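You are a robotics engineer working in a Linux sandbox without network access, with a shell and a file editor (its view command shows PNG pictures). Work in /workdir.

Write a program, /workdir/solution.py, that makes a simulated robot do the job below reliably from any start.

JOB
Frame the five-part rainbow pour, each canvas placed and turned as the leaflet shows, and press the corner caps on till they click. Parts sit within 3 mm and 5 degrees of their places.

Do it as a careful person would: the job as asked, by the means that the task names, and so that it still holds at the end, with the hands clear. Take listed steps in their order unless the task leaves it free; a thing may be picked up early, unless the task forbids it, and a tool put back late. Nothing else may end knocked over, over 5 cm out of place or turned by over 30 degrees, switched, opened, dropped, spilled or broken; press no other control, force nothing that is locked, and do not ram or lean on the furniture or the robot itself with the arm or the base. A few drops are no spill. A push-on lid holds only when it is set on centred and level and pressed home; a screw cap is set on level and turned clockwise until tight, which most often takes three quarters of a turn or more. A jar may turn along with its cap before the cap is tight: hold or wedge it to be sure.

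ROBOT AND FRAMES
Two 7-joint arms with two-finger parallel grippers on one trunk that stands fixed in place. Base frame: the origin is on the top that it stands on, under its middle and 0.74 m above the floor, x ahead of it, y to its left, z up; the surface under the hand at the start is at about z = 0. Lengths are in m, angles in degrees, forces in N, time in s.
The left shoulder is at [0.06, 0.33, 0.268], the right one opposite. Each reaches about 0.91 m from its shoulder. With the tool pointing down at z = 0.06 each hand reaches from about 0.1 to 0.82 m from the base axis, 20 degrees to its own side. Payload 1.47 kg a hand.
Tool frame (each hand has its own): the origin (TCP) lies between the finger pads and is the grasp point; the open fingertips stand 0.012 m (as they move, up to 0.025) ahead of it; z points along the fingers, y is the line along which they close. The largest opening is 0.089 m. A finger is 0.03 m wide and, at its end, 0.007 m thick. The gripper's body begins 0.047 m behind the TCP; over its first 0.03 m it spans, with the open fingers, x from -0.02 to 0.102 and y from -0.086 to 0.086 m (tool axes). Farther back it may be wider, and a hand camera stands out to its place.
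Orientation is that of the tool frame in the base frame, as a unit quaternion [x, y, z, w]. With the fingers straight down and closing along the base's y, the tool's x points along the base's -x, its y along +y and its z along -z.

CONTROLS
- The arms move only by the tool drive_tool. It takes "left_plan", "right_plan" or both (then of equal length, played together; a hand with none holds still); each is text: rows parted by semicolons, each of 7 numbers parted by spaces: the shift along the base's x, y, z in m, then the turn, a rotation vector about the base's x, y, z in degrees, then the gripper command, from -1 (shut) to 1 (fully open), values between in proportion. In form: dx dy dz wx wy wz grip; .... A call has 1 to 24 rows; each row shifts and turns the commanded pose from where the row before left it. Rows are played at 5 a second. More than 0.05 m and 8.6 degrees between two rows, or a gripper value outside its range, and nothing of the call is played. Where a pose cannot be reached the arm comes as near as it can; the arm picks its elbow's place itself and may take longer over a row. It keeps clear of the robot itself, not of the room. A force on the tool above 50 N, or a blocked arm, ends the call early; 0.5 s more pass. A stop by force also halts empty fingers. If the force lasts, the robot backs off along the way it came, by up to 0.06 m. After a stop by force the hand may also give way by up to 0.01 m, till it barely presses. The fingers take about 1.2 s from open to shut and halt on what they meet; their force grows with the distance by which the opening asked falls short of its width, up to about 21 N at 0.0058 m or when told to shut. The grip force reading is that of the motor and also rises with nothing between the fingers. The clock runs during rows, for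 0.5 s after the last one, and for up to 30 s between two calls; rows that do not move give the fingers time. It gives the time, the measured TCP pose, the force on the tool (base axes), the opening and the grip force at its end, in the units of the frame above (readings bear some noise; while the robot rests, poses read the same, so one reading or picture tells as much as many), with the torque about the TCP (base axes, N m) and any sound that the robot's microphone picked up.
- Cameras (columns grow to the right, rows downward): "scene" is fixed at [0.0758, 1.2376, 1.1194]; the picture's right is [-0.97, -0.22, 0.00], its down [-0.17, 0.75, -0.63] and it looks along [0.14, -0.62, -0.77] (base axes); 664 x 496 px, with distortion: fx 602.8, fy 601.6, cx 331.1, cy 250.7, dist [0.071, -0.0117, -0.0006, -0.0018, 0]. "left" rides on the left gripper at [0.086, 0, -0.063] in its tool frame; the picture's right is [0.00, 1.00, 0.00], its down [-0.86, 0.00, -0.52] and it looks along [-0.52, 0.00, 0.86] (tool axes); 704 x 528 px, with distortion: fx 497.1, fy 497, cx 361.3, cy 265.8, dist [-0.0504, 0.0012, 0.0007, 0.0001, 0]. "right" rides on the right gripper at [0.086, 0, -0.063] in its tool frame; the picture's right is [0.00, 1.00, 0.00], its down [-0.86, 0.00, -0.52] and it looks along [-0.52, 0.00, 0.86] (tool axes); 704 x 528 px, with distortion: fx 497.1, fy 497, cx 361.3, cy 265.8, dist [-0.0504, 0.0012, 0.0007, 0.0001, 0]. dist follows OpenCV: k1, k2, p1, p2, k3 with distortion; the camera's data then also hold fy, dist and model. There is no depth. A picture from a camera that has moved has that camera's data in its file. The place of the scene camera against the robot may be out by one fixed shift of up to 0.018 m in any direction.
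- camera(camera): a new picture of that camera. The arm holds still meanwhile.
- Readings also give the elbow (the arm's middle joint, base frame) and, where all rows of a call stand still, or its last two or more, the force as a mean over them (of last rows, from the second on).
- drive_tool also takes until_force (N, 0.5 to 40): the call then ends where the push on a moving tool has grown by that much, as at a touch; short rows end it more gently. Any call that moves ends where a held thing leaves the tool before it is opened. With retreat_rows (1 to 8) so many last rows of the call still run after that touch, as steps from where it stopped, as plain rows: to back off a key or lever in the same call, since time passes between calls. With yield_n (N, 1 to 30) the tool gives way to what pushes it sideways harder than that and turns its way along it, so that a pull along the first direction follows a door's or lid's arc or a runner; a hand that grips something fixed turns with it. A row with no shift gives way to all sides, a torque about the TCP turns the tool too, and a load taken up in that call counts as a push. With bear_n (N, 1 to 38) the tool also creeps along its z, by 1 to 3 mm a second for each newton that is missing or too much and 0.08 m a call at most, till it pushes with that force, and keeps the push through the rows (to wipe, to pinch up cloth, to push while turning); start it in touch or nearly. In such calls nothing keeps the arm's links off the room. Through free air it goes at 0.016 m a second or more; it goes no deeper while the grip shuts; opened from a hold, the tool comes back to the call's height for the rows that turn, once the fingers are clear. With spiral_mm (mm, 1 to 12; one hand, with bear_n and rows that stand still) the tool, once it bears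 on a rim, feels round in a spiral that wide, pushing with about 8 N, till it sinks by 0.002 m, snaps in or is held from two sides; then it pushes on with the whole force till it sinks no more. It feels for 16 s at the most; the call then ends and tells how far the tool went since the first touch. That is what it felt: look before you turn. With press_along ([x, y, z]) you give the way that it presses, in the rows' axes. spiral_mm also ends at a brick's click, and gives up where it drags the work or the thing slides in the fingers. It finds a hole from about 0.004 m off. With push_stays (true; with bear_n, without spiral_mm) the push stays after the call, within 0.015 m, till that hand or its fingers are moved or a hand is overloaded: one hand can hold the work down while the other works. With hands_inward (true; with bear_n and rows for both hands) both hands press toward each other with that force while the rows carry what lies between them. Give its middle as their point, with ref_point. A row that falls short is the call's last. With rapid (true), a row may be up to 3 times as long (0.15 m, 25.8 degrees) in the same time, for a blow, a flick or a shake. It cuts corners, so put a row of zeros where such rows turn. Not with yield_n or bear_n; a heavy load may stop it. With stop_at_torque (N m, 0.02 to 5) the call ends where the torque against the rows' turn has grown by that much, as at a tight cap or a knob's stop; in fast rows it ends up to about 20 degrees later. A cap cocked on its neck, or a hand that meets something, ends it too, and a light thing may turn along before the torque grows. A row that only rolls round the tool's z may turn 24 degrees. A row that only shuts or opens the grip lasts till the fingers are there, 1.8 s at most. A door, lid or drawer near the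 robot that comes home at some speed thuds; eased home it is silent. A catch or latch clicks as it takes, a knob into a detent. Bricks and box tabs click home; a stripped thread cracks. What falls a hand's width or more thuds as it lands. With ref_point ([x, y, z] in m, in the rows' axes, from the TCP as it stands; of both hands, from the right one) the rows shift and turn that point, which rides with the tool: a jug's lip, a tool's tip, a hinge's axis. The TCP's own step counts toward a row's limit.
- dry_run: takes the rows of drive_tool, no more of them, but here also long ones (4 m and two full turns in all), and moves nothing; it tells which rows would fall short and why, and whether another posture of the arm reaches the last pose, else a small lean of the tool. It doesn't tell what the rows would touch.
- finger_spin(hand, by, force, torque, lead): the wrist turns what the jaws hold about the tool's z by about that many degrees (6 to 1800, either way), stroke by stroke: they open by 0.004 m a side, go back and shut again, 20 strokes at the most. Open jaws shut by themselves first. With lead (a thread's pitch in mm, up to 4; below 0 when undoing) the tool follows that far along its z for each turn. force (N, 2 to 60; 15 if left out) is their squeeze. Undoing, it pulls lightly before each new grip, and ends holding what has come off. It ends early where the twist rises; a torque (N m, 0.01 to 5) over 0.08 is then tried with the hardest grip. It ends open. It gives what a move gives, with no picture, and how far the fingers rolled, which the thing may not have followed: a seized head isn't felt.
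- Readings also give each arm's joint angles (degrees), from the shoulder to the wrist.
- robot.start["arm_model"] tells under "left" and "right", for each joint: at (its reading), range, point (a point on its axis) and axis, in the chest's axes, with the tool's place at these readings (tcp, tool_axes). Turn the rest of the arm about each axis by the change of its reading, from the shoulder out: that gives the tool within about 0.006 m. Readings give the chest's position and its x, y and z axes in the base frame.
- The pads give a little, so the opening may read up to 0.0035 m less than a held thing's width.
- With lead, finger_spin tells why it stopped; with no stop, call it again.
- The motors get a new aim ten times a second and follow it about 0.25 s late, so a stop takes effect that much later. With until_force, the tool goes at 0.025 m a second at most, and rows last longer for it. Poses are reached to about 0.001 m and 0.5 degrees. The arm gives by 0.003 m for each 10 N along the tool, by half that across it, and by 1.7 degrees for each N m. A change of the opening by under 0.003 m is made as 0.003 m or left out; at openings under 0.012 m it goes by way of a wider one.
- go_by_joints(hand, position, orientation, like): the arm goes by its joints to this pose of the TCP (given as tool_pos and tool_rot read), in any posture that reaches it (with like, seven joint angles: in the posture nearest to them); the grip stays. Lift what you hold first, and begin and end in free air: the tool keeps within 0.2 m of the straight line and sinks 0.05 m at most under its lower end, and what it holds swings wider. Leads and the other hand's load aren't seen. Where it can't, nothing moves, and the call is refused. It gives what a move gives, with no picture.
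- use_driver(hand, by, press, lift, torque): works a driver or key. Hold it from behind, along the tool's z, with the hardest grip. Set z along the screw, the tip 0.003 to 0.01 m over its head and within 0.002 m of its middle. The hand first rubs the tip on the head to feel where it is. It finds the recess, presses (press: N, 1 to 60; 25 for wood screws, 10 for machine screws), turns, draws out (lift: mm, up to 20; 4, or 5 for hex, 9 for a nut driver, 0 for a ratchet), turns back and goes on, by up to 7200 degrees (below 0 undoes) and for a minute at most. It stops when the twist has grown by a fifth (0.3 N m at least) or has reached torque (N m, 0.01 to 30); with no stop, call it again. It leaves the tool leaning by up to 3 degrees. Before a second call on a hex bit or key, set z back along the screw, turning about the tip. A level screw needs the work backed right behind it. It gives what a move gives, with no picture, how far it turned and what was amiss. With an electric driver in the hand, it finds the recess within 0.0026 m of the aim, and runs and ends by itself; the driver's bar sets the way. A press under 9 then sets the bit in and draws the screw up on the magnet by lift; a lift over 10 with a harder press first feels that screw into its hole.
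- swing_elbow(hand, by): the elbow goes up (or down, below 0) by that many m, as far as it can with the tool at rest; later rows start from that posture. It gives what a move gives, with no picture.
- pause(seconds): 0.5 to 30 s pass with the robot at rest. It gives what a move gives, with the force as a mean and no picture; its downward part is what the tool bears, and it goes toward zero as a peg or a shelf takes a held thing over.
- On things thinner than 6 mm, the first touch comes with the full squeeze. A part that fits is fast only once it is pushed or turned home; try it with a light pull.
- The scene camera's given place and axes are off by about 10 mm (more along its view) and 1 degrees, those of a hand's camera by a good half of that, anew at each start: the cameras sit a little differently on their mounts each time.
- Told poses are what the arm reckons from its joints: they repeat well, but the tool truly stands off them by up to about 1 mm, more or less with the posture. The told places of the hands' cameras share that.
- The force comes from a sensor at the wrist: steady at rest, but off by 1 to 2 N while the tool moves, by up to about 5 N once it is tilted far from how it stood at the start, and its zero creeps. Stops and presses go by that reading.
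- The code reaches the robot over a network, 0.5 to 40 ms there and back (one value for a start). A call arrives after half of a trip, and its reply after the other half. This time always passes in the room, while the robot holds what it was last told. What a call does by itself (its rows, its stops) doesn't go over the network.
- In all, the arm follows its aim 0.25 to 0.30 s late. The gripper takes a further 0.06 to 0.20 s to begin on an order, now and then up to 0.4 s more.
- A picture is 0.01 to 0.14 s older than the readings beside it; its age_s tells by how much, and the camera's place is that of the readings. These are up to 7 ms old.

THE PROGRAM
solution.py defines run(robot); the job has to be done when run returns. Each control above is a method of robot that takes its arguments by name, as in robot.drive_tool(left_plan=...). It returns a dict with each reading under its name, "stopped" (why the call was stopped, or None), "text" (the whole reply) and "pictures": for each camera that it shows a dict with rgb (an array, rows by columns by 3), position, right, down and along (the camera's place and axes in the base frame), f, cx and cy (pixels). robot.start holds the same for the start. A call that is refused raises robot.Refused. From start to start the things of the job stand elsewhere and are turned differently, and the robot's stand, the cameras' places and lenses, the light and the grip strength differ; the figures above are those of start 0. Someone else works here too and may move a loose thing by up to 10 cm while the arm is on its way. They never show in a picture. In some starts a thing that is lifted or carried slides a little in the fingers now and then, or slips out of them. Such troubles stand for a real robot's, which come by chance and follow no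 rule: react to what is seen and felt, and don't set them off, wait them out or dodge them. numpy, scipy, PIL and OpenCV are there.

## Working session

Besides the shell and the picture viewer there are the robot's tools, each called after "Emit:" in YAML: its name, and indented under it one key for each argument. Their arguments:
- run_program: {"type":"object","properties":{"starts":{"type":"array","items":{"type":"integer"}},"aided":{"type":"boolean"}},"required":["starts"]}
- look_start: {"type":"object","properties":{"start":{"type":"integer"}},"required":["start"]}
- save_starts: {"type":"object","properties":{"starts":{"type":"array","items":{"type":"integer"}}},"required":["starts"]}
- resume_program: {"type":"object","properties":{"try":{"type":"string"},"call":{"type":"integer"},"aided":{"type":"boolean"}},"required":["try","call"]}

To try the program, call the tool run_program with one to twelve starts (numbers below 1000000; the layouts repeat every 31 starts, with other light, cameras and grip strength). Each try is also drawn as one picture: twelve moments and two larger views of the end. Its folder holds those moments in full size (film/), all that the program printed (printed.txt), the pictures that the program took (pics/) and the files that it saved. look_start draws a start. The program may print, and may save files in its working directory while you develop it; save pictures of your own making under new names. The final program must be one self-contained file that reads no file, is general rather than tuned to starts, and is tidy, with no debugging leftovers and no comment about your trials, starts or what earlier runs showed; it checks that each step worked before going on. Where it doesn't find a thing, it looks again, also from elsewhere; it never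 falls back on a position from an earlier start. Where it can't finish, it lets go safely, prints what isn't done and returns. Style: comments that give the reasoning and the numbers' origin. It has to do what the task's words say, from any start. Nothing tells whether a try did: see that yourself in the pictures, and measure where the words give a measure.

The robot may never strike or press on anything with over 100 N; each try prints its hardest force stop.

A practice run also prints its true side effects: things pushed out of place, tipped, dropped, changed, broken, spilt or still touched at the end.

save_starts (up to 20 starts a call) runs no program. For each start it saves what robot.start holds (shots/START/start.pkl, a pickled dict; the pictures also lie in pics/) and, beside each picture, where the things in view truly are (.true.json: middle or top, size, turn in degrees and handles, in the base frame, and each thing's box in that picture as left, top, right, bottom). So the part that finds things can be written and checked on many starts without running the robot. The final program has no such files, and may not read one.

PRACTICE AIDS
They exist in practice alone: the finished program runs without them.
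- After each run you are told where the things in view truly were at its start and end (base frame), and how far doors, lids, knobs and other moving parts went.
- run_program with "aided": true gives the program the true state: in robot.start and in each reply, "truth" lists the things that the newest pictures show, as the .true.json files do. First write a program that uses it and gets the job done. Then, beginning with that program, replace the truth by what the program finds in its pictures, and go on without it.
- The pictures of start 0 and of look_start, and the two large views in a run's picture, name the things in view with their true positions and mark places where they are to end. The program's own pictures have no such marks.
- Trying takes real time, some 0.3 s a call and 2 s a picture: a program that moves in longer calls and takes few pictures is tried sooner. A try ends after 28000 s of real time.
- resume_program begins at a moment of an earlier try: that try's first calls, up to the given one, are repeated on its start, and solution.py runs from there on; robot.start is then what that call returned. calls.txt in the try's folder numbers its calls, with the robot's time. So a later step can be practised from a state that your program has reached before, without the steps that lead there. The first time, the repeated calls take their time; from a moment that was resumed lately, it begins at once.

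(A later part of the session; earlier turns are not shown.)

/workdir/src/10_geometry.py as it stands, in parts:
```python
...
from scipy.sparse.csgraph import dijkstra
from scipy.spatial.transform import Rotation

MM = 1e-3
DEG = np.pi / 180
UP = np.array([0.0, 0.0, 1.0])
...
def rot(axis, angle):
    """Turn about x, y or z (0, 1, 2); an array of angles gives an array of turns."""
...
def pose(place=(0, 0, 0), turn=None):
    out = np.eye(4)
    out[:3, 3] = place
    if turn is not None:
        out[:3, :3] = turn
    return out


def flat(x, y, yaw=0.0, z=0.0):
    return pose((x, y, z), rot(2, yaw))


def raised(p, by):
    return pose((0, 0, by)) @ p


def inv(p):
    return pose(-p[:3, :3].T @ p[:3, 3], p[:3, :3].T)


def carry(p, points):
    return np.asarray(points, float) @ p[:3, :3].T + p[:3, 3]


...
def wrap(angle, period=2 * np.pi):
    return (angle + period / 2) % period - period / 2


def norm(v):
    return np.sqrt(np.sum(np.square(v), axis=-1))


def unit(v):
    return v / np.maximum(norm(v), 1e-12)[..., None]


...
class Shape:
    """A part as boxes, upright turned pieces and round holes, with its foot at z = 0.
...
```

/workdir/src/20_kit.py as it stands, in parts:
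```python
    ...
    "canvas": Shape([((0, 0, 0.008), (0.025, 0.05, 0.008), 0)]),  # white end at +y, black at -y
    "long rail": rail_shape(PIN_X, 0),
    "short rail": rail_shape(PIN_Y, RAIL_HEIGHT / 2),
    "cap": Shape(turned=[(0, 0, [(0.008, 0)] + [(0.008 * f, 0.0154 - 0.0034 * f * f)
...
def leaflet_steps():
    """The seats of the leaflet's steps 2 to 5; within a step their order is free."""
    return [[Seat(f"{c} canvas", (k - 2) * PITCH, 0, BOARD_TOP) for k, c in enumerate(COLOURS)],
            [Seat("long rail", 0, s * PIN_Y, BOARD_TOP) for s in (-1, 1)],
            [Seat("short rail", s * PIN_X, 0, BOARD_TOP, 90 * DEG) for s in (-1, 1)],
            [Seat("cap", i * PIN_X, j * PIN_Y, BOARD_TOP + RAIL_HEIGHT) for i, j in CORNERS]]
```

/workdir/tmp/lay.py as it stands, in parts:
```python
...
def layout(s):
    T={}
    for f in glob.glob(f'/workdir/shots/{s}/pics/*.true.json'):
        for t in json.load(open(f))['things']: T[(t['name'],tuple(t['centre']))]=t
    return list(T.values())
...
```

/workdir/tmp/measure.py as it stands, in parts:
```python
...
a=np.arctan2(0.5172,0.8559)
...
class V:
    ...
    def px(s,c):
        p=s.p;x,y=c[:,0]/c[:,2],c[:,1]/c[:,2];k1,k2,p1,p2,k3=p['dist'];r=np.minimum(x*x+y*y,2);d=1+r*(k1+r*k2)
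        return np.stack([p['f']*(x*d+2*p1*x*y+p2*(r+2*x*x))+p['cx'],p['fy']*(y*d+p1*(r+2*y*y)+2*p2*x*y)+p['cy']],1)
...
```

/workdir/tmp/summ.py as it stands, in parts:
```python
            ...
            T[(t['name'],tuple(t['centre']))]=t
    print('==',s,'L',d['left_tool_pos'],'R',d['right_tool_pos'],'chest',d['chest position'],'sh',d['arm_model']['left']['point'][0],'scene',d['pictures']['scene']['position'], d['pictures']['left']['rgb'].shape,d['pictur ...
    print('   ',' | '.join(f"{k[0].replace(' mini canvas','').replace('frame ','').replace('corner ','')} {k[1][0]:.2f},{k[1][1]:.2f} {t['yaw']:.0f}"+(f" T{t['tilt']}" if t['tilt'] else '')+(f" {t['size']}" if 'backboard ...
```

View /workdir/tmp/a.png

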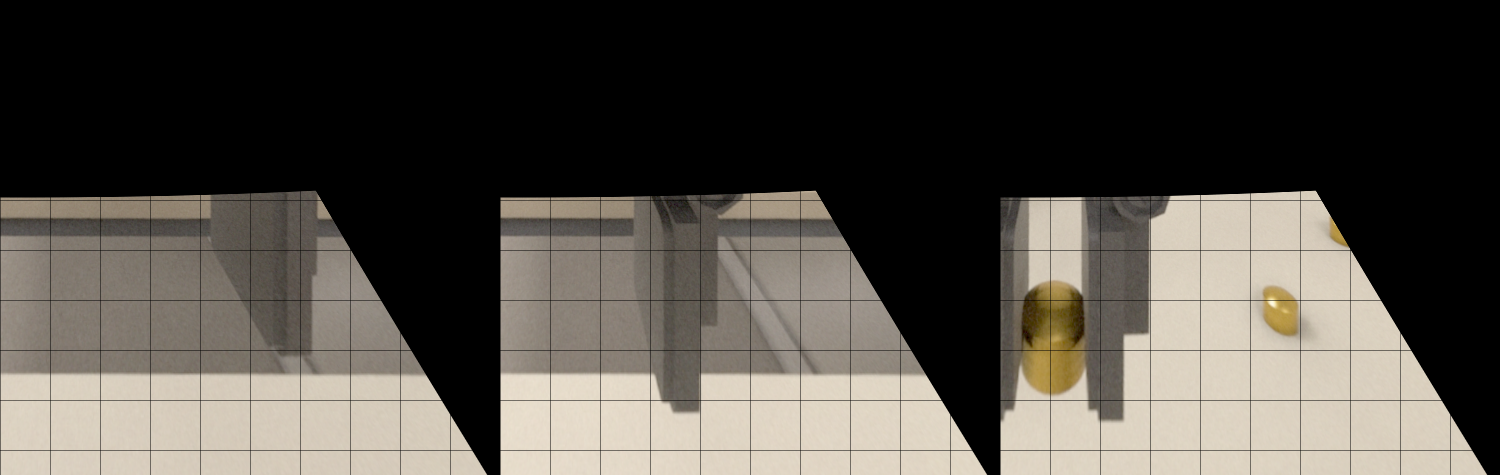

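```bash
cd /workdir
cat > src/30_body.py <<'EOF'


# ---------------------------------------------------------------- the robot's body
# Link offsets and joint ranges are those of robot.start["arm_model"]; the ranges are 5 degrees
# short of the true ones, so that a straight stroke from a planned posture still has room.

UPPER_ARM = np.array([0.0525, 0, 0.293])
FOREARM = np.array([-0.0775, 0, 0.3425])
WRIST = np.array([-0.076, 0, 0.247])
RANGES = DEG * np.array([(-170, 170), (-111, 113), (-170, 170), (32, 176), (-170, 170),
                         (-90, 173), (-170, 170)])

# Balls (x, y, z, radius) that cover each link of the right arm, as its pictures show it.
# The left arm is its mirror image.
LINK_BALLS = [np.array(balls) for balls in (
    [(0, 0, -.07, .048), (0, 0, 0, .05), (0, .04, 0, .05)],
    [(0, .075, 0, .05), (0, .07, .06, .04), (0, .04, .115, .045), (0, 0, .16, .047)],
    [(-.05, 0, -.08, .047), (-.025, 0, -.04, .047), (0, 0, 0, .05), (0, -.035, 0, .048)],
    [(0, -.065, 0, .045), (-.03, -.065, .05, .038), (-.06, -.04, .1, .042), (-.0775, 0, .15, .045)],
    [(0, 0, -.14, .043), (0, .02, -.09, .042), (0, .055, -.05, .036), (0, .06, 0, .04)],
    [(0, 0, 0, .044), (0, -.03, 0, .042), (-.076, 0, -.02, .042), (-.076, 0, .03, .042),
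     (-.076, 0, .08, .042)],
    [(0, 0, -.125, .043), (0, .02, -.09, .036), (0, -.02, -.09, .036), (.055, 0, -.11, .016),
     (.09, 0, -.075, .024)])]
RADII = np.append(np.concatenate(LINK_BALLS)[:, 3], (.024, .024, .018, .018))  # knuckles, fingers
NEAR_SHOULDER, NEAR_HAND = slice(0, 7), slice(17, None)

# What never moves, as upright cylinders (x, y, radius, foot, top): the two arms' flanges and
# columns; the mast's foot, its bracket, the mast, which leans back a little, and its head.
POSTS = np.array([(.06, .33, .064, 0, .02), (.06, .33, .05, 0, .2), (.06, -.33, .064, 0, .02),
                  (.06, -.33, .05, 0, .2), (0, 0, .047, 0, .1), (.04, 0, .033, .08, .125),
                  (-.06, 0, .04, .08, .15), (0, 0, .025, .1, .35), (-.015, 0, .03, .35, .9),
                  (0, 0, .12, .88, 1.3)])

OPEN = 0.0889
FINGERS_DOWN = rot(1, np.pi)
MOUNT = pose((0.086, 0, -0.063), rot(1, -31.14 * DEG) @ rot(2, 90 * DEG))  # camera on the tool
LEAFLET = np.array([0.21, 0.0965, 0.265])  # half width, half depth and height of the leaflet


def fingertip(opening):
    """How far the tips stand ahead of the TCP: the fingers swing on links 55 mm long."""
    return np.sqrt(0.055 ** 2 - (0.0355 - (OPEN - opening) / 2) ** 2) - 0.030


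def fingers(opening):
    """Both fingers in the tool's frame; they thicken in two steps from the tip up."""
    tip = fingertip(opening)
    return Shape([((0, s * (opening + thick) / 2, tip - (low + high) / 2),
                   (0.015, thick / 2, (high - low) / 2), 0) for s in (-1, 1)
                  for low, high, thick in ((0, .017, .007), (.017, .036, .013), (.036, .07, .03))])


class Chain:
    """Kinematics of one arm. A posture is its 7 joint angles; most methods take many at once."""

    def __init__(self, side):
        self.outward = 1 if side == "left" else -1
        self.shoulder = np.array([0.06, 0.33 * self.outward, 0.268])
        self.signs = np.array([-self.outward, 1] * 3 + [-self.outward])  # posture to readings

    def links(self, q):
        place, turn, out = self.shoulder + 0 * q[..., :3], np.eye(3), []
        for k, offset in enumerate((0, 0, UPPER_ARM, 0, FOREARM, 0, WRIST)):
            before, turn = turn, turn @ rot(2 - k % 2, q[..., k] + np.pi * (k == 6))
            if k in (2, 4, 6):
                place = place + (turn if k == 2 else before) @ offset
            out.append((place, turn))
        return out

    def tool(self, q):
        return pose(*self.links(q)[-1])

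    def balls(self, q, opening, load=()):
        """Centres of the balls that cover the arm, followed by the points of what it holds."""
        jaws = [(0, s * (opening / 2 + out), z) for out, z in ((.018, -.055), (.008, -.015))
                for s in (-1, 1)]
        local = [b[:, :3] * (1, -self.outward, 1) for b in LINK_BALLS]
        local[-1] = np.vstack([local[-1], jaws, np.reshape(load, (-1, 3))])
        return np.concatenate([place[..., None, :] + points @ np.swapaxes(turn, -1, -2)
                               for (place, turn), points in zip(self.links(q), local)], -2)

    def postures(self, tool):
        """Postures that reach a pose, the easiest first.

        With joint 7 given, the wrist's place is known, its distance from the shoulder gives the
        elbow's bend, and the forearm has to stand square to joint 6. Joint 7 is stepped round
        from where the arm lies in one upright plane.
        """
        square = tool[:3, :3].T @ np.cross(UP, tool[:3, 3] - self.shoulder)
        steps = np.concatenate([np.arange(-180, 180, 4.0), (-2, -1, 1, 2, 178, 179, -179, -178)])
        q7 = wrap(np.arctan2(-square[0], -square[1]) + steps * DEG)
        hand = tool[:3, :3] @ rot(2, -q7 - np.pi)
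        span = tool[:3, 3] - hand @ WRIST - self.shoulder
        upper, fore, line = norm(UPPER_ARM), norm(FOREARM), unit(span)
        straight = np.arctan2(UPPER_ARM[0], UPPER_ARM[2]) - np.arctan2(FOREARM[0], FOREARM[2])
        found = []
        with np.errstate(invalid="ignore", divide="ignore"):  # out of reach gives nan
            q4 = straight + np.arccos((norm(span) ** 2 - upper ** 2 - fore ** 2) / (2 * upper * fore))
            bent = UPPER_ARM + rot(1, q4) @ FOREARM
            lead = np.arctan2(bent[:, 0], bent[:, 2])
            along = np.sum(hand[:, :, 1] * line, 1)
            across = hand[:, :, 1] - along[:, None] * line
            cos = (-along / np.tan(q4 - lead) / norm(across))[:, None]
            for s, t in CORNERS:
                e = cos * unit(across) + s * np.sqrt(1 - cos ** 2) * np.cross(line, unit(across))
                arm = np.stack([e, np.cross(line, e), line], 2) @ rot(1, -lead)
                rest = np.swapaxes(arm @ rot(1, q4), 1, 2) @ hand
                found.append(np.stack([
                    np.arctan2(t * arm[:, 1, 2], t * arm[:, 0, 2]), t * np.arccos(arm[:, 2, 2]),
                    np.arctan2(t * arm[:, 2, 1], -t * arm[:, 2, 0]), q4,
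                    np.arctan2(-rest[:, 0, 1], rest[:, 1, 1]),
                    np.arctan2(-rest[:, 2, 0], rest[:, 2, 2]), q7], 1))
            q = np.concatenate(found)
            q = q[((q > RANGES[:, 0]) & (q < RANGES[:, 1])).all(1)]
        return q[np.argsort(strain(q))]


def strain(q):
    """How awkward a posture is: 0 for an arm in one upright plane, far from its joints' ends."""
    room = np.minimum(q - RANGES[:, 0], RANGES[:, 1] - q)
    return (q[..., 2] ** 2 + 0.4 * q[..., 4] ** 2 + 0.03 * q[..., 0] ** 2
            + 4 * np.sum(np.maximum(0.3 - room, 0) ** 2, -1))


class Room:
    """What the arms have to keep off."""

    def __init__(self):
        self.leaflet = None  # its pose: x along its face, y to its back
        self.spots = [(0.06, 0.33), (0.06, -0.33)]  # places that are known to be over the table

    def gaps(self, points):
        """Distance of points from the robot's fixed parts and from the leaflet."""
        p = points[..., None, :]
        aside = norm(p[..., :2] - POSTS[:, :2]) - POSTS[:, 2]
        above = np.maximum(POSTS[:, 3] - p[..., 2], p[..., 2] - POSTS[:, 4])
        gap = np.where((aside > 0) & (above > 0), np.hypot(aside, above), np.maximum(aside, above))
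        if self.leaflet is None:  # it may stand anywhere but close to the robot
            near = np.minimum(*(norm(points[..., :2] - s) for s in self.spots[:2]))
            return np.minimum(gap.min(-1), np.maximum(points[..., 2] - LEAFLET[2], 0.25 - near))
        x, y, z = np.moveaxis(carry(inv(self.leaflet), points), -1, 0)
        lean = unit(np.array([-LEAFLET[2], 2 * LEAFLET[1] - 0.05]))  # 50 mm steeper than it is
        sides = np.stack([np.abs(x) - LEAFLET[0], np.maximum.reduce(
            [lean[0] * (y + LEAFLET[1]) + lean[1] * z, y - LEAFLET[1], z - LEAFLET[2]])], -1)
        return np.minimum(gap.min(-1), norm(np.maximum(sides, 0)) + np.minimum(sides.max(-1), 0))

    def beyond(self, points):
        """How far points stand out of the room that is known to be free of walls."""
        ring = rot(2, np.arange(12) * 30 * DEG)[:, :2, 0]
        known = np.vstack([s + ring * (0.40 if k < 2 else 0.15) for k, s in enumerate(self.spots)])
        hull = cv2.convexHull(known.astype(np.float32))[:, 0].astype(float)
        out = unit(np.roll(hull, -1, 0) - hull)[:, ::-1] * (1, -1)
        return (points[..., :2] @ out.T - np.sum(hull * out, 1)).max(-1)


CLEAR = 0.012  # kept between the arm and all else
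CARRY_HEIGHT = 0.056  # the tips and their load pass 10 mm over the finished frame


class Planner:
    """Postures and paths for one arm, with a given opening and load, while the other rests."""

    def __init__(self, chain, room, other_balls, opening, load=()):
        self.chain, self.room, self.other, self.opening = chain, room, other_balls, opening
        tips = [(0.015 * i, j * (opening / 2 + 0.007), fingertip(opening)) for i, j in CORNERS]
        self.load = np.vstack([tips, np.reshape(load, (-1, 3))])
        self.radii = np.append(RADII, np.zeros(len(self.load)))

    def slack(self, q, floor):
        """The least room to spare in each posture; below 0, something is too close."""
        balls, radii = self.chain.balls(q, self.opening, self.load), self.radii
        moving, size = balls[:, 3:], radii[3:]  # the first link only turns on its column
        own = norm(balls[:, NEAR_HAND, None] - balls[:, None, NEAR_SHOULDER])
        squares = (np.sum(moving ** 2, 2)[..., None] + np.sum(self.other ** 2, 1)
                   - 2 * moving @ self.other.T)
        return np.minimum.reduce([
            (self.room.gaps(moving) - size).min(1) - CLEAR,
            (own - radii[NEAR_HAND, None] - radii[NEAR_SHOULDER]).min((1, 2)) - CLEAR,
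            (np.sqrt(np.abs(squares)) - size[:, None] - RADII).min((1, 2)) - 2 * CLEAR,
            -(self.room.beyond(moving) + size).max(1),
            (moving[..., 2] - size)[:, :len(RADII) - 7].min(1) - CARRY_HEIGHT,
            balls[:, len(RADII):, 2].min(1) - floor])

    def posture(self, tool, floor=CARRY_HEIGHT, near=None):
        """The easiest free posture for a pose, or the one next to a given posture; else None."""
        q = self.chain.postures(tool)
        if near is not None:
            far = np.abs(q - near).max(1)
            q = q[np.argsort(far)][:min(3, np.sum(far < 35 * DEG))]
        for batch in np.split(q, (6, 40)):
            if len(batch):
                slack = self.slack(batch, floor)
                cost = strain(batch) + 30 * np.maximum(0.03 - slack, 0)
                if slack.max() > 0:
                    return batch[np.argmin(np.where(slack > 0, cost, np.inf))]
        return None

    def stroke(self, tool, rise):
        """Posture and cost for coming straight down on a pose from so far above it, or None."""
        low = self.posture(tool, floor=0)
        high = None if low is None else self.posture(raised(tool, rise), near=low)
        if high is None:
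            return None
        both = np.array([low, high])
        return high, strain(both).max() + 60 * max(0.025 - self.slack(both, -1).min(), 0)

    def is_free(self, a, b):
        """Whether the joints may run straight from a to b; from a tight start, no tighter."""
        steps = 2 + int(np.abs(b - a).max() / (2.5 * DEG))
        slack = self.slack(np.linspace(a, b, steps), CARRY_HEIGHT)
        return slack.min() > min(slack[0], 0) - 2 * MM

    def path(self, start, goal):
        """Postures that lead from start to goal, or None: a road map whose edges are tried lazily."""
        if self.is_free(start, goal):
            return [start, goal]
        nodes = [start, goal]
        for q, rise in itertools.product((start, goal), (0.03, 0.08, 0.16, 0.26)):
            higher = self.chain.postures(raised(self.chain.tool(q), rise))
            nodes += list(higher[np.argsort(np.abs(higher - q).max(1))[:1]])
        nodes, draw = np.array(nodes), np.random.default_rng(0)
        for spread in (0.15, 0.4, 0.8):
            ends = nodes[draw.integers(len(nodes), size=(2, 250))]
            extra = ends[0] + draw.random((250, 1)) * (ends[1] - ends[0])
            extra = np.clip(extra + draw.normal(0, spread, extra.shape), *RANGES.T)
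            nodes = np.vstack([nodes, extra[self.slack(extra, CARRY_HEIGHT) > 5 * MM][:70]])
            place = self.chain.links(nodes)[-1][0]
            cost = 0.2 + norm(nodes[:, None] - nodes) + 3 * norm(place[:, None] - place)
            checked = set()
            for _ in range(300):
                length, before = dijkstra(cost, indices=0, return_predecessors=True)
                if not np.isfinite(length[1]):
                    break
                route = [1]
                while route[0]:
                    route.insert(0, before[route[0]])
                for edge in zip(route, route[1:]):
                    if edge not in checked and not self.is_free(*nodes[list(edge)]):
                        cost[edge] = np.inf
                        break
                    checked.add(edge)
                else:
                    return list(nodes[route])
        return None
EOF
sed -i 's/^from scipy.spatial.transform import Rotation/from scipy.sparse.csgraph import dijkstra\nfrom scipy.spatial.transform import Rotation/' src/10_geometry.py
cat > tmp/load.py <<'EOF'
import glob,sys,pickle,time
sys.path.insert(0,'/workdir/tmp')
for _f in sorted(glob.glob('/workdir/src/*.py')): exec(compile(open(_f).read(),_f,'exec'))
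np.set_printoptions(precision=3,suppress=True,linewidth=200)
EOF
cat > tmp/t1.py <<'EOF'
exec(open('/workdir/tmp/load.py').read())
d=pickle.load(open('shots/3/start.pkl','rb'))
for s in('left','right'):
    c=Chain(s);q=np.array(d[s+'_joint angles'])*DEG*c.signs;print(c.tool(q)[:3,3],d[s+'_tool_pos'],Rotation.from_matrix(c.tool(q)[:3,:3]).as_quat(),(c.tool(q)@MOUNT)[:3,:3].T-[d['pictures'][s][k] for k in('right','down','along')])
room=Room();room.leaflet=flat(.9,.1,-90*DEG);room.spots+=[(.8,.8),(.8,-.8)]
L,R=Chain('left'),Chain('right')
pk=R.postures(pose((.06,-.6,.14),rot(2,90*DEG)@FINGERS_DOWN))[0];print(pk/DEG,R.links(pk)[2][0])
P=Planner(L,room,R.balls(pk,.05),.026)
for r in np.arange(.10,.27,.015):
    o=[]
    for yaw in(180,135,90,45,-90):
        t=time.time();T=pose((.06+r,.33,.03),rot(2,yaw*DEG)@FINGERS_DOWN);s=P.stroke(T,.06)
        o.append('-' if s is None else '%s %.1f'%((s[0][[2,3,4]]/DEG).round().astype(int),s[1]))
    print('%.3f'%r,o,'%.3f'%(time.time()-t))
EOF
python3 tmp/t1.py
```

```text
[0.413 0.209 0.271] [0.4128, 0.2092, 0.271] [0.001 1.    0.    0.   ] [[ 0.001 -0.     0.001]
 [ 0.    -0.001 -0.   ]
 [-0.     0.    -0.   ]]
[ 0.369 -0.129  0.329] [0.3696, -0.1296, 0.3291] [0.    1.    0.001 0.   ] [[ 0.    -0.     0.002]
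 [ 0.    -0.002 -0.   ]
 [-0.     0.002 -0.   ]]
[-88.344 -34.451  -1.748 162.895  -1.263  51.55    1.   ] [ 0.055 -0.208  0.539]
0.100 ['-', '-', '-', '-', '-'] 0.002
0.115 ['[  40  172 -144] 4.3', '[  42  173 -142] 4.7', '-', '-', '-'] 0.003
0.130 ['[  48  171 -137] 4.3', '[  48  171 -137] 4.3', '[  43  169 -144] 4.3', '[  48  171 -137] 4.6', '[  48  171 -137] 4.3'] 0.002
0.145 ['[  54  169 -132] 4.3', '[  54  169 -132] 4.3', '[  49  167 -140] 4.4', '[  54  169 -132] 4.3', '[  54  169 -132] 4.3'] 0.002
0.160 ['[  60  167 -127] 4.4', '[  60  167 -127] 4.4', '[  56  165 -135] 4.6', '[  60  167 -127] 4.4', '[  60  167 -127] 4.4'] 0.002
0.175 ['[  66  166 -118] 4.5', '[  66  166 -118] 4.5', '[  61  163 -130] 4.7', '[  66  166 -118] 4.5', '[  66  166 -118] 4.5'] 0.002
0.190 ['[  69  164 -116] 4.5', '[  69  164 -116] 4.5', '[-65 161 128] 5.1', '[  69  164 -116] 4.5', '[  69  164 -116] 4.5'] 0.002
0.205 ['[ 57 174  56] 4.4', '[ 57 174  56] 4.4', '[ 57 174  56] 4.4', '[ 57 174  56] 4.4', '[ 57 174  56] 4.4'] 0.002
0.220 ['[ 31 175  29] 2.5', '[ 31 175  29] 2.5', '[ 31 175  29] 2.5', '[ 31 175  29] 2.5', '[ 31 175  29] 2.5'] 0.002
0.235 ['[  0 173   0] 1.3', '[  0 173   0] 1.3', '[  0 173   0] 1.3', '[  0 173   0] 1.3', '[  0 173   0] 1.3'] 0.002
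0.250 ['[  0 171   0] 1.1', '[  0 171   0] 1.1', '[  0 171   0] 1.1', '[  0 171   0] 1.1', '[  0 171   0] 1.1'] 0.002
0.265 ['[  0 168   0] 1.0', '[  0 168   0] 1.0', '[  0 168   0] 1.0', '[  0 168   0] 1.0', '[  0 168   0] 1.0'] 0.002
```

```bash
cd /workdir && cat > tmp/feas.py <<'EOF'
exec(open('/workdir/tmp/load.py').read())
from lay import layout
CH={s:Chain(s) for s in('left','right')}
def park(s):
    c=CH[s];return c.postures(pose(c.shoulder*[1,1,0]+(0,.27*c.outward,.14),rot(2,-90*DEG*c.outward)@FINGERS_DOWN))[0]
def grasps(kind):
    yaws={'canvas':(90,-90),'cap':range(0,360,30)}.get(kind,(0,180));offs={'canvas':(0,.02,-.02),'cap':(0,),'short rail':(0,.025,-.025,.05,-.05),'long rail':(0,.03,-.03)}[kind]
    for y in yaws:
        for o in offs:
            for t in(0,15,-15):
                yield abs(o)*20+abs(t)/15,(y,o,t),pose(turn=rot(2,y*DEG))@pose((o,0,.004+.015*abs(np.sin(t*DEG))),rot(1,t*DEG)@FINGERS_DOWN)@pose((0,0,-.024))
def best(PL,kind,T):
    out={}
    for s in CH:
        P=PL[s,kind=='canvas'];b=None
        for c,n,g in sorted(grasps(kind),key=lambda x:x[0]):
            if b and c>b[0]-.3: break
            r=P.stroke(T@g,.06)
            if r and(b is None or r[1]+c<b[0]): b=(round(float(r[1]+c),1),n[1:],int(r[0][4]/DEG))
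        out[s[0]]=b
    return out
for s in range(31):
    room=Room();parts=[];room.leaflet=flat(.70,.34,-88*DEG)
    for t in layout(s):
        T=flat(*t['centre'][:2],t['yaw']*DEG);n=t['name'];room.spots.append(t['centre'][:2])
        if 'leaf' in n: room.leaflet=T
        elif 'backb' in n: B=flat(*t['centre'][:2],-90*DEG+wrap(t['yaw']*DEG+90*DEG,np.pi))
        elif 'tape' not in n: parts.append(('canvas' if 'canvas' in n else 'cap' if 'cap' in n else n.replace('frame ',''),T))
    PL={(h,c):Planner(CH[h],room,CH[o].balls(park(o),.05),.06 if c else .026) for h,o in(('left','right'),('right','left')) for c in(0,1)}
    o=[]
    for lab,kind,T in[('P',k,T) for k,T in parts]+[('S','canvas' if 'canvas' in x.name else x.name,B@x.pose) for st in leaflet_steps() for x in st]:
        b=best(PL,kind,T);m=min([v[0] for v in b.values() if v]+[99])
        if m>1.9: o.append(f"{lab} {kind} {T[0,3]:.2f},{T[1,3]:.2f} "+' '.join(f'{k}{v}' for k,v in b.items() if v))
    print(s,' | '.join(o))
EOF
python3 - <<'EOF'
import re
p='/workdir/src/30_body.py';s=open(p).read()
s=s.replace("(moving[..., 2] - size)[:, :len(RADII) - 7].min(1) - CARRY_HEIGHT,","(moving[..., 2] - size)[:, :len(RADII) - 7].min(1) - max(floor, 0.045),")
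open(p,'w').write(s)
EOF
time python3 tmp/feas.py
```

```text
0 P short rail 0.14,0.48 l(2.7, (-0.025, -15), -3) | S long rail 0.24,0.35 l(3.6, (0.03, 15), -28)
1 P short rail 0.10,-0.01 l(3.4, (-0.05, -15), 0) r(2.5, (-0.05, 0), 1) | S long rail 0.20,0.28 l(4.3, (0, 0), -132) r(2.6, (-0.03, -15), 15) | S cap 0.21,0.46 l(2.0, (0, -15), 0)
2 P cap 0.04,-0.12 l(4.4, (0, 15), 30) r(2.6, (0, 15), 15)
3 S cap 0.25,0.38 l(2.0, (0, -15), 0) r(3.1, (0, 15), -22)
4 S canvas 0.25,0.35 l(2.0, (0, -15), 1) | S long rail 0.18,0.21 l(2.8, (-0.03, -15), 3) r(2.0, (0, -15), 8) | S short rail 0.26,0.40 l(2.0, (0, -15), 2) | S cap 0.18,0.40 l(3.6, (0, -15), 32)
5 P canvas 0.12,0.52 l(2.7, (0.02, 15), 18) | S cap 0.24,0.35 l(2.1, (0, -15), 0) r(2.9, (0, -15), -11)
6 P canvas 0.16,0.50 l(2.2, (0, 15), 11) | S cap 0.20,0.41 l(2.2, (0, -15), 0)
7 P canvas 0.23,0.35 l(2.8, (-0.02, -15), -10) | P cap 0.10,-0.20 l(2.0, (0, -15), -19) r(4.5, (0, 0), 141) | P cap 0.12,0.20 l(4.0, (0, -15), 34) r(2.0, (0, -15), 20) | P cap 0.04,0.12 l(2.3, (0, -15), -14) r(4.4, (0, 15), -37)
8 P canvas 0.17,0.43 l(4.3, (0, 0), -131) | S cap 0.23,0.39 l(2.1, (0, -15), 0)
9 S cap 0.23,0.29 l(2.1, (0, -15), 0) r(2.0, (0, -15), 13)
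10 S canvas 0.22,0.44 l(2.0, (0, -15), 2) | S canvas 0.24,0.38 l(2.1, (0, -15), 0) | S canvas 0.26,0.31 l(2.0, (0, -15), -1) r(2.1, (0, -15), 2) | S long rail 0.19,0.29 l(4.3, (0, 0), -137) r(2.5, (-0.03, -15), 11) | S cap 0.13,0.47 l(2.3, (0, -15), 2)
11 P cap 0.08,0.02  | S canvas 0.22,0.37 l(2.2, (0, -15), 1) | S canvas 0.23,0.30 l(2.2, (0, -15), -2) r(2.4, (-0.02, -15), 4) | S long rail 0.16,0.22 l(2.9, (-0.03, -15), 4) r(2.0, (0, -15), 7) | S short rail 0.22,0.42 l(2.1, (0, -15), 1) | S cap 0.14,0.41 l(4.2, (0, 0), -144)
12 P short rail 0.11,0.20 l(4.1, (0.05, 15), 21) | P short rail 0.14,0.00 l(2.0, (0.05, 0), -1) r(2.2, (0.05, 0), 1)
13 P long rail 0.54,0.23  | P short rail 0.16,0.46 l(3.3, (-0.05, -15), -10) | S cap 0.25,0.40 l(2.0, (0, -15), -1)
14 P short rail 0.12,0.45 l(4.2, (0, 0), -136) | P cap 0.11,-0.02 l(2.2, (0, -15), -15) r(2.2, (0, -15), 25) | S cap 0.24,0.37 l(2.0, (0, -15), 0) r(3.1, (0, 15), -14)
15 P cap 0.10,-0.15 l(2.0, (0, 15), -17) r(2.1, (0, -15), 1) | S canvas 0.23,0.35 l(2.2, (0, -15), 0) r(3.2, (-0.02, -15), -2) | S canvas 0.22,0.28 l(2.2, (0, -15), 0) r(2.1, (0, -15), 1) | S long rail 0.14,0.22 l(3.2, (-0.03, -15), 13) r(2.3, (0, -15), 15) | S short rail 0.23,0.40 l(2.1, (0, -15), 0) | S cap 0.15,0.40 l(4.2, (0, 0), -144)
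16 P canvas 0.11,0.50 l(2.7, (0.02, 15), -11) | S canvas 0.26,0.34 l(2.0, (0, -15), 0) r(2.1, (0, -15), 3) | S long rail 0.17,0.22 l(2.9, (-0.03, -15), 7) r(2.3, (0, -15), 16) | S cap 0.20,0.40 l(2.5, (0, -15), 7)
17 P canvas 0.01,-0.16 r(2.4, (0, 15), 2)
18 P canvas 0.17,0.52 l(2.1, (0, -15), 11) | P cap 0.05,-0.19 l(2.5, (0, -15), -19) r(4.3, (0, -15), -38) | P cap 0.20,-0.25 l(2.0, (0, -15), -8) r(2.6, (0, -15), 9) | S canvas 0.26,0.33 l(2.0, (0, -15), 0) r(2.0, (0, -15), 15) | S cap 0.19,0.39 l(3.4, (0, -15), 28)
19 S cap 0.23,0.30 l(2.1, (0, -15), 0) r(2.0, (0, -15), 0)
20 P canvas 0.04,-0.12 r(5.2, (-0.02, 0), -56) | P short rail 0.15,-0.24 l(3.4, (-0.05, -15), 1) r(3.9, (-0.05, -15), 23) | S canvas 0.22,0.41 l(2.2, (0, -15), 0) | S canvas 0.22,0.34 l(2.5, (0, -15), 8) r(3.6, (-0.02, -15), -9) | S canvas 0.22,0.28 l(2.2, (0, -15), -1) r(2.3, (0, -15), -1) | S long rail 0.14,0.28 l(5.4, (-0.03, 0), -142) | S short rail 0.22,0.46 l(2.0, (0, -15), 8) | S cap 0.14,0.46 l(2.2, (0, -15), 1)
21 S cap 0.25,0.35 l(2.0, (0, -15), 1) r(2.6, (0, -15), -4)
22 P canvas 0.08,-0.16 l(2.8, (-0.02, -15), -16) r(5.1, (0, 15), -159) | P cap 0.09,-0.04 l(2.9, (0, -15), -11) r(2.3, (0, -15), 25) | S cap 0.25,0.42 l(2.0, (0, -15), 0)
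23 P canvas 0.24,-0.34 r(3.2, (-0.02, -15), 24) | P cap 0.12,-0.17 l(2.0, (0, -15), -12) r(2.2, (0, -15), 1) | S cap 0.22,0.36 l(2.2, (0, -15), 0) r(4.4, (0, -15), -29)
24 P canvas 0.18,0.38 l(4.2, (-0.02, -15), 32) | P cap 0.04,-0.11 l(4.2, (0, -15), 29) r(2.6, (0, 0), -34) | S canvas 0.04,0.18 l(3.2, (0.02, 15), -18) | S canvas 0.11,0.17 l(2.3, (0, -15), 0) r(3.6, (0.02, -15), -28) | S long rail 0.19,0.24 l(2.8, (-0.03, -15), 0) r(2.5, (0, 15), 0) | S short rail -0.01,0.18 l(2.8, (0, 15), 5) | S cap -0.00,0.26 l(5.8, (0, -15), -137) r(3.6, (0, -15), 26)
25 P short rail 0.12,0.46 l(3.2, (-0.05, -15), 0) | P short rail 0.07,0.13 l(2.2, (0, 15), -8) r(3.8, (0, 0), -58) | P cap 0.20,-0.29 l(3.1, (0, -15), 20) r(3.8, (0, -15), -32) | S canvas 0.26,0.34 l(2.0, (0, -15), 0) r(2.3, (0, -15), 0) | S short rail 0.26,0.39 l(2.0, (0, -15), 2) | S cap 0.18,0.39 l(3.9, (0, -15), 35)
26 P short rail 0.16,0.51 l(2.2, (0, 15), 14) | P short rail 0.08,-0.14 l(4.3, (0.025, 0), 57) r(2.6, (0.05, 0), -17) | S long rail 0.20,0.26 l(3.7, (-0.03, -15), 29) r(2.0, (0, -15), 8) | S cap 0.20,0.44 l(2.1, (0, -15), 0)
27 P canvas 0.19,-0.25 l(2.0, (0, -15), -9) r(2.6, (-0.02, -15), -1) | P short rail 0.12,0.50 l(2.2, (0, 15), 7) | S canvas 0.27,0.37 l(2.0, (0, -15), 0) | S long rail 0.19,0.24 l(2.9, (-0.03, -15), 1) r(2.0, (0, -15), 8) | S cap 0.19,0.42 l(2.2, (0, -15), 1)
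28 P cap 0.09,-0.14 l(2.0, (0, -15), -16) r(2.2, (0, -15), 0)
29 P canvas 0.21,0.32 l(4.4, (0, 0), -127) r(2.9, (-0.02, -15), 0) | S cap 0.10,0.14 l(2.1, (0, -15), 0) r(2.0, (0, 15), 15)
30 S canvas 0.26,0.36 l(2.0, (0, -15), 0) | S long rail 0.18,0.29 l(4.3, (0, 0), -140) | S cap 0.19,0.48 l(2.0, (0, -15), -1)
real	0m37.937s
user	0m37.899s
sys	0m0.144s
```

```bash
cd /workdir
cat > tmp/leaf2.py <<'EOF'
import sys;sys.argv=['x'];__name__='m'
exec(open('tmp/measure.py').read())
out=[]
for i in (0,1,2,3):
    v=V(f'runs/003_start1/leaf{i}.pkl','cam',1)
    C=inv(v.tool@MOUNT)@flat(.697,.316,-86*DEG)
    x,t=np.meshgrid(np.arange(-230,230,.5),np.arange(285,-20,-.5));P=np.stack([x,-96.5+t*193/265*.5,t],2).reshape(-1,3)*MM
    u=v.px(carry(C,P)).reshape(x.shape+(2,)).astype('f4');im=cv2.remap(v.p['rgb'][...,::-1].copy(),u[...,0],u[...,1],1)
    im[70::100]//=2;im[:,60::100]//=2;out.append(im);print((v.tool@MOUNT)[:3,2:].T)
cv2.imwrite('tmp/a.png',np.vstack([np.hstack(out[:2]),np.hstack(out[2:])]))
EOF
python3 tmp/leaf2.py
```

```text
[[ 0.75  0.05 -0.66]
 [ 0.37  0.3   0.35]]
[[ 0.81  0.06 -0.59]
 [ 0.5   0.41  0.3 ]]
[[ 0.81  0.06 -0.59]
 [ 0.51  0.21  0.3 ]]
[[ 0.78  0.05 -0.63]
 [ 0.48  0.19  0.21]]
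```

View /workdir/tmp/a.png

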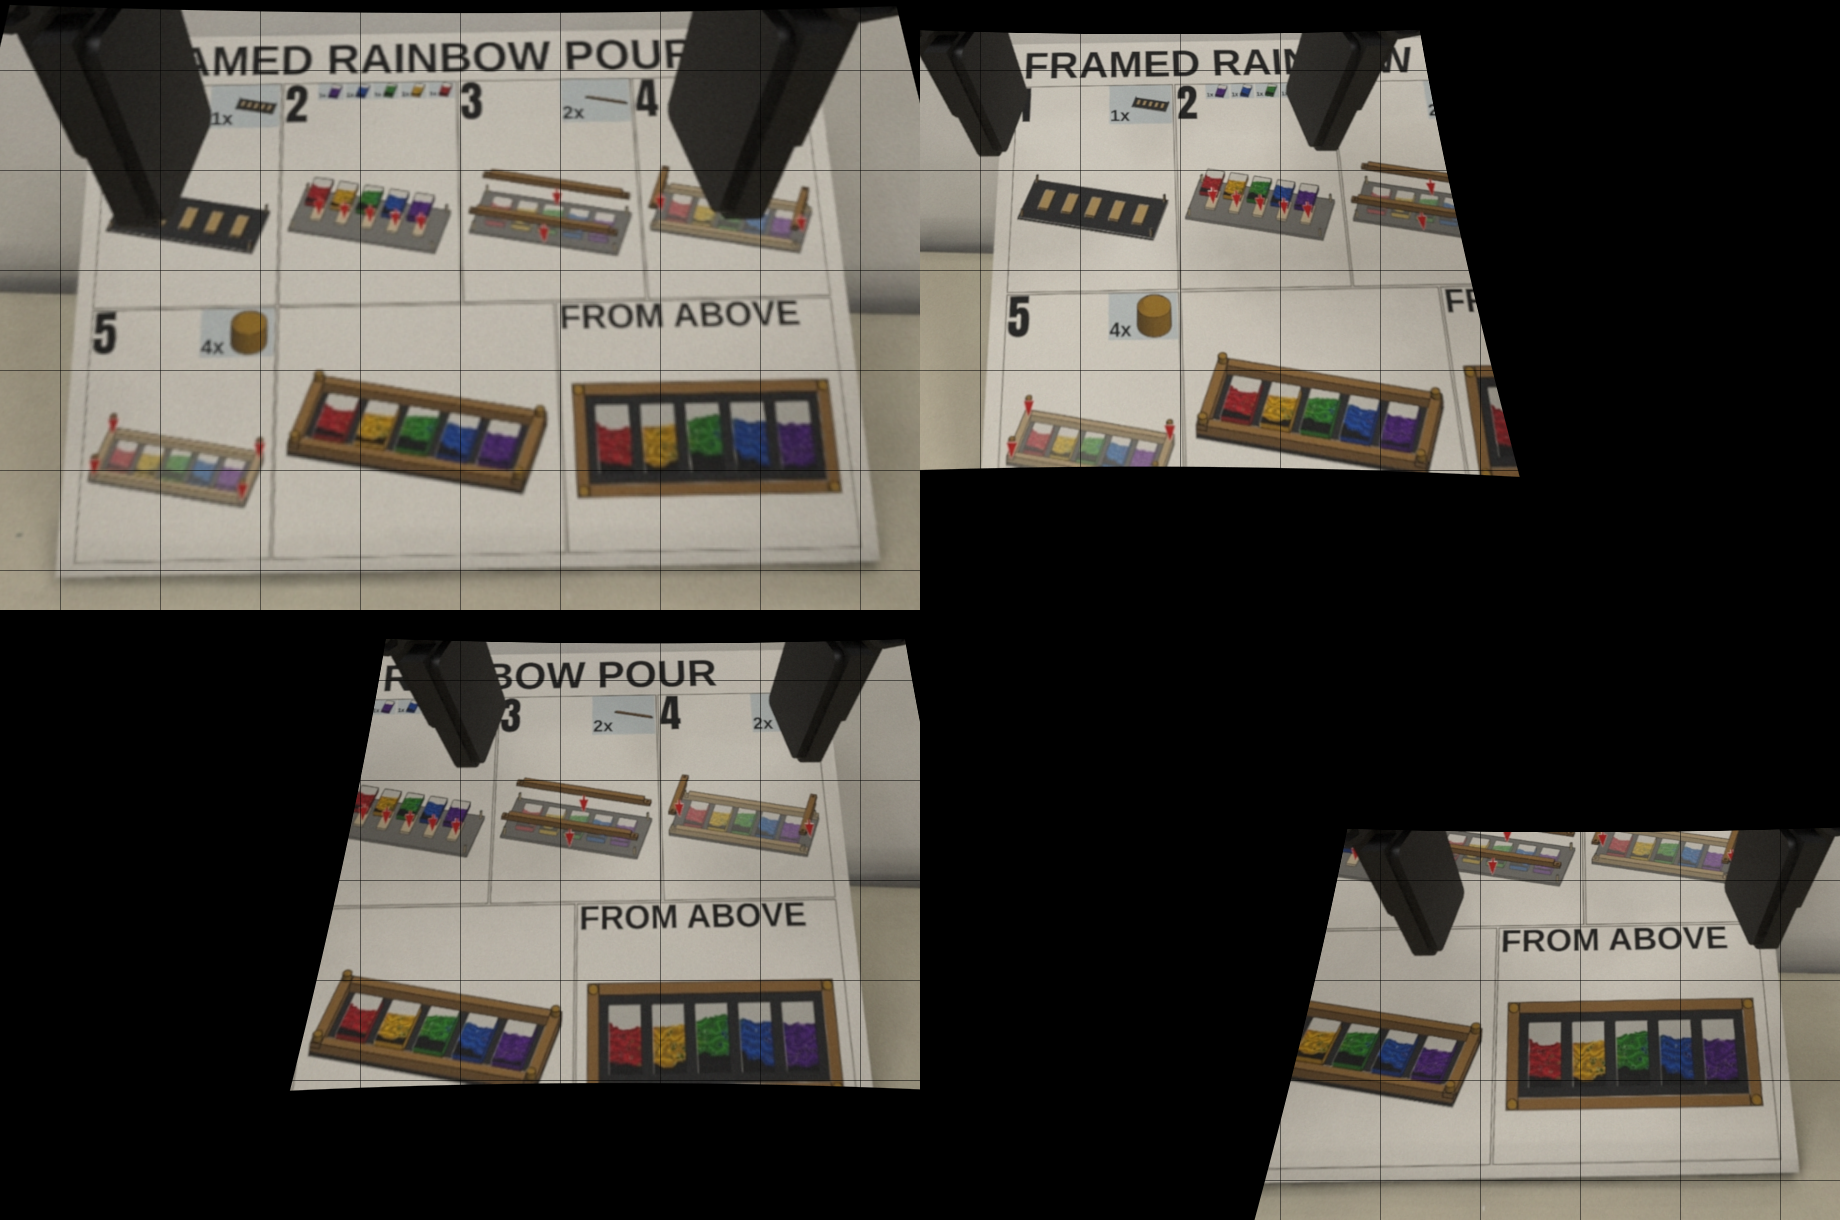

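```bash
cd /workdir && cat > tmp/leaf2.py <<'EOF'
import sys;sys.argv=['x'];__name__='m'
exec(open('tmp/measure.py').read())
from scipy.optimize import minimize
vs=[V(f'runs/003_start1/leaf{i}.pkl','cam',1) for i in range(4)]
def rect(v,p,st=.5):
    C=inv(v.tool@MOUNT)@flat(.697,.316,(-86+p[2])*DEG)
    x,t=np.meshgrid(np.arange(-230,230,st),np.arange(285,-20,-st));P=np.stack([x,-96.5+p[0]*10+t*p[1]/10,t],2).reshape(-1,3)*MM
    u=v.px(carry(C,P)).reshape(x.shape+(2,)).astype('f4');im=cv2.remap(v.p['rgb'][...,::-1].copy(),u[...,0],u[...,1],1)
    return im,(u[...,0]>5)&(u[...,0]<699)&(u[...,1]>5)&(u[...,1]<523)&~((u[...,1]>325)&((u[...,0]<215)|(u[...,0]>495)))&(abs(x)<195)&(t>10)&(t<255)
def cost(p,b):
    R=[rect(v,p,2) for v in vs];g=[cv2.GaussianBlur(r[0][...,1].astype('f4'),(0,0),b) for r in R]
    return -sum(np.corrcoef(g[0][R[0][1]&R[i][1]],g[i][R[0][1]&R[i][1]])[0,1] for i in(1,2,3))
p=[0,5.5,0]
for b in(3,1): r=minimize(cost,p,args=(b,),method='Nelder-Mead',options=dict(initial_simplex=np.vstack([p,p+.5*np.eye(3)]),xatol=.01));p=r.x;print(p,r.fun)
im=rect(vs[0],p)[0];im[70::100]//=2;im[:,60::100]//=2;cv2.imwrite('tmp/a.png',im)
EOF
python3 tmp/leaf2.py
```

```text
[0.54 5.93 0.48] -2.8750870534844117
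[0.79 5.89 0.2 ] -2.8651999006491007
```

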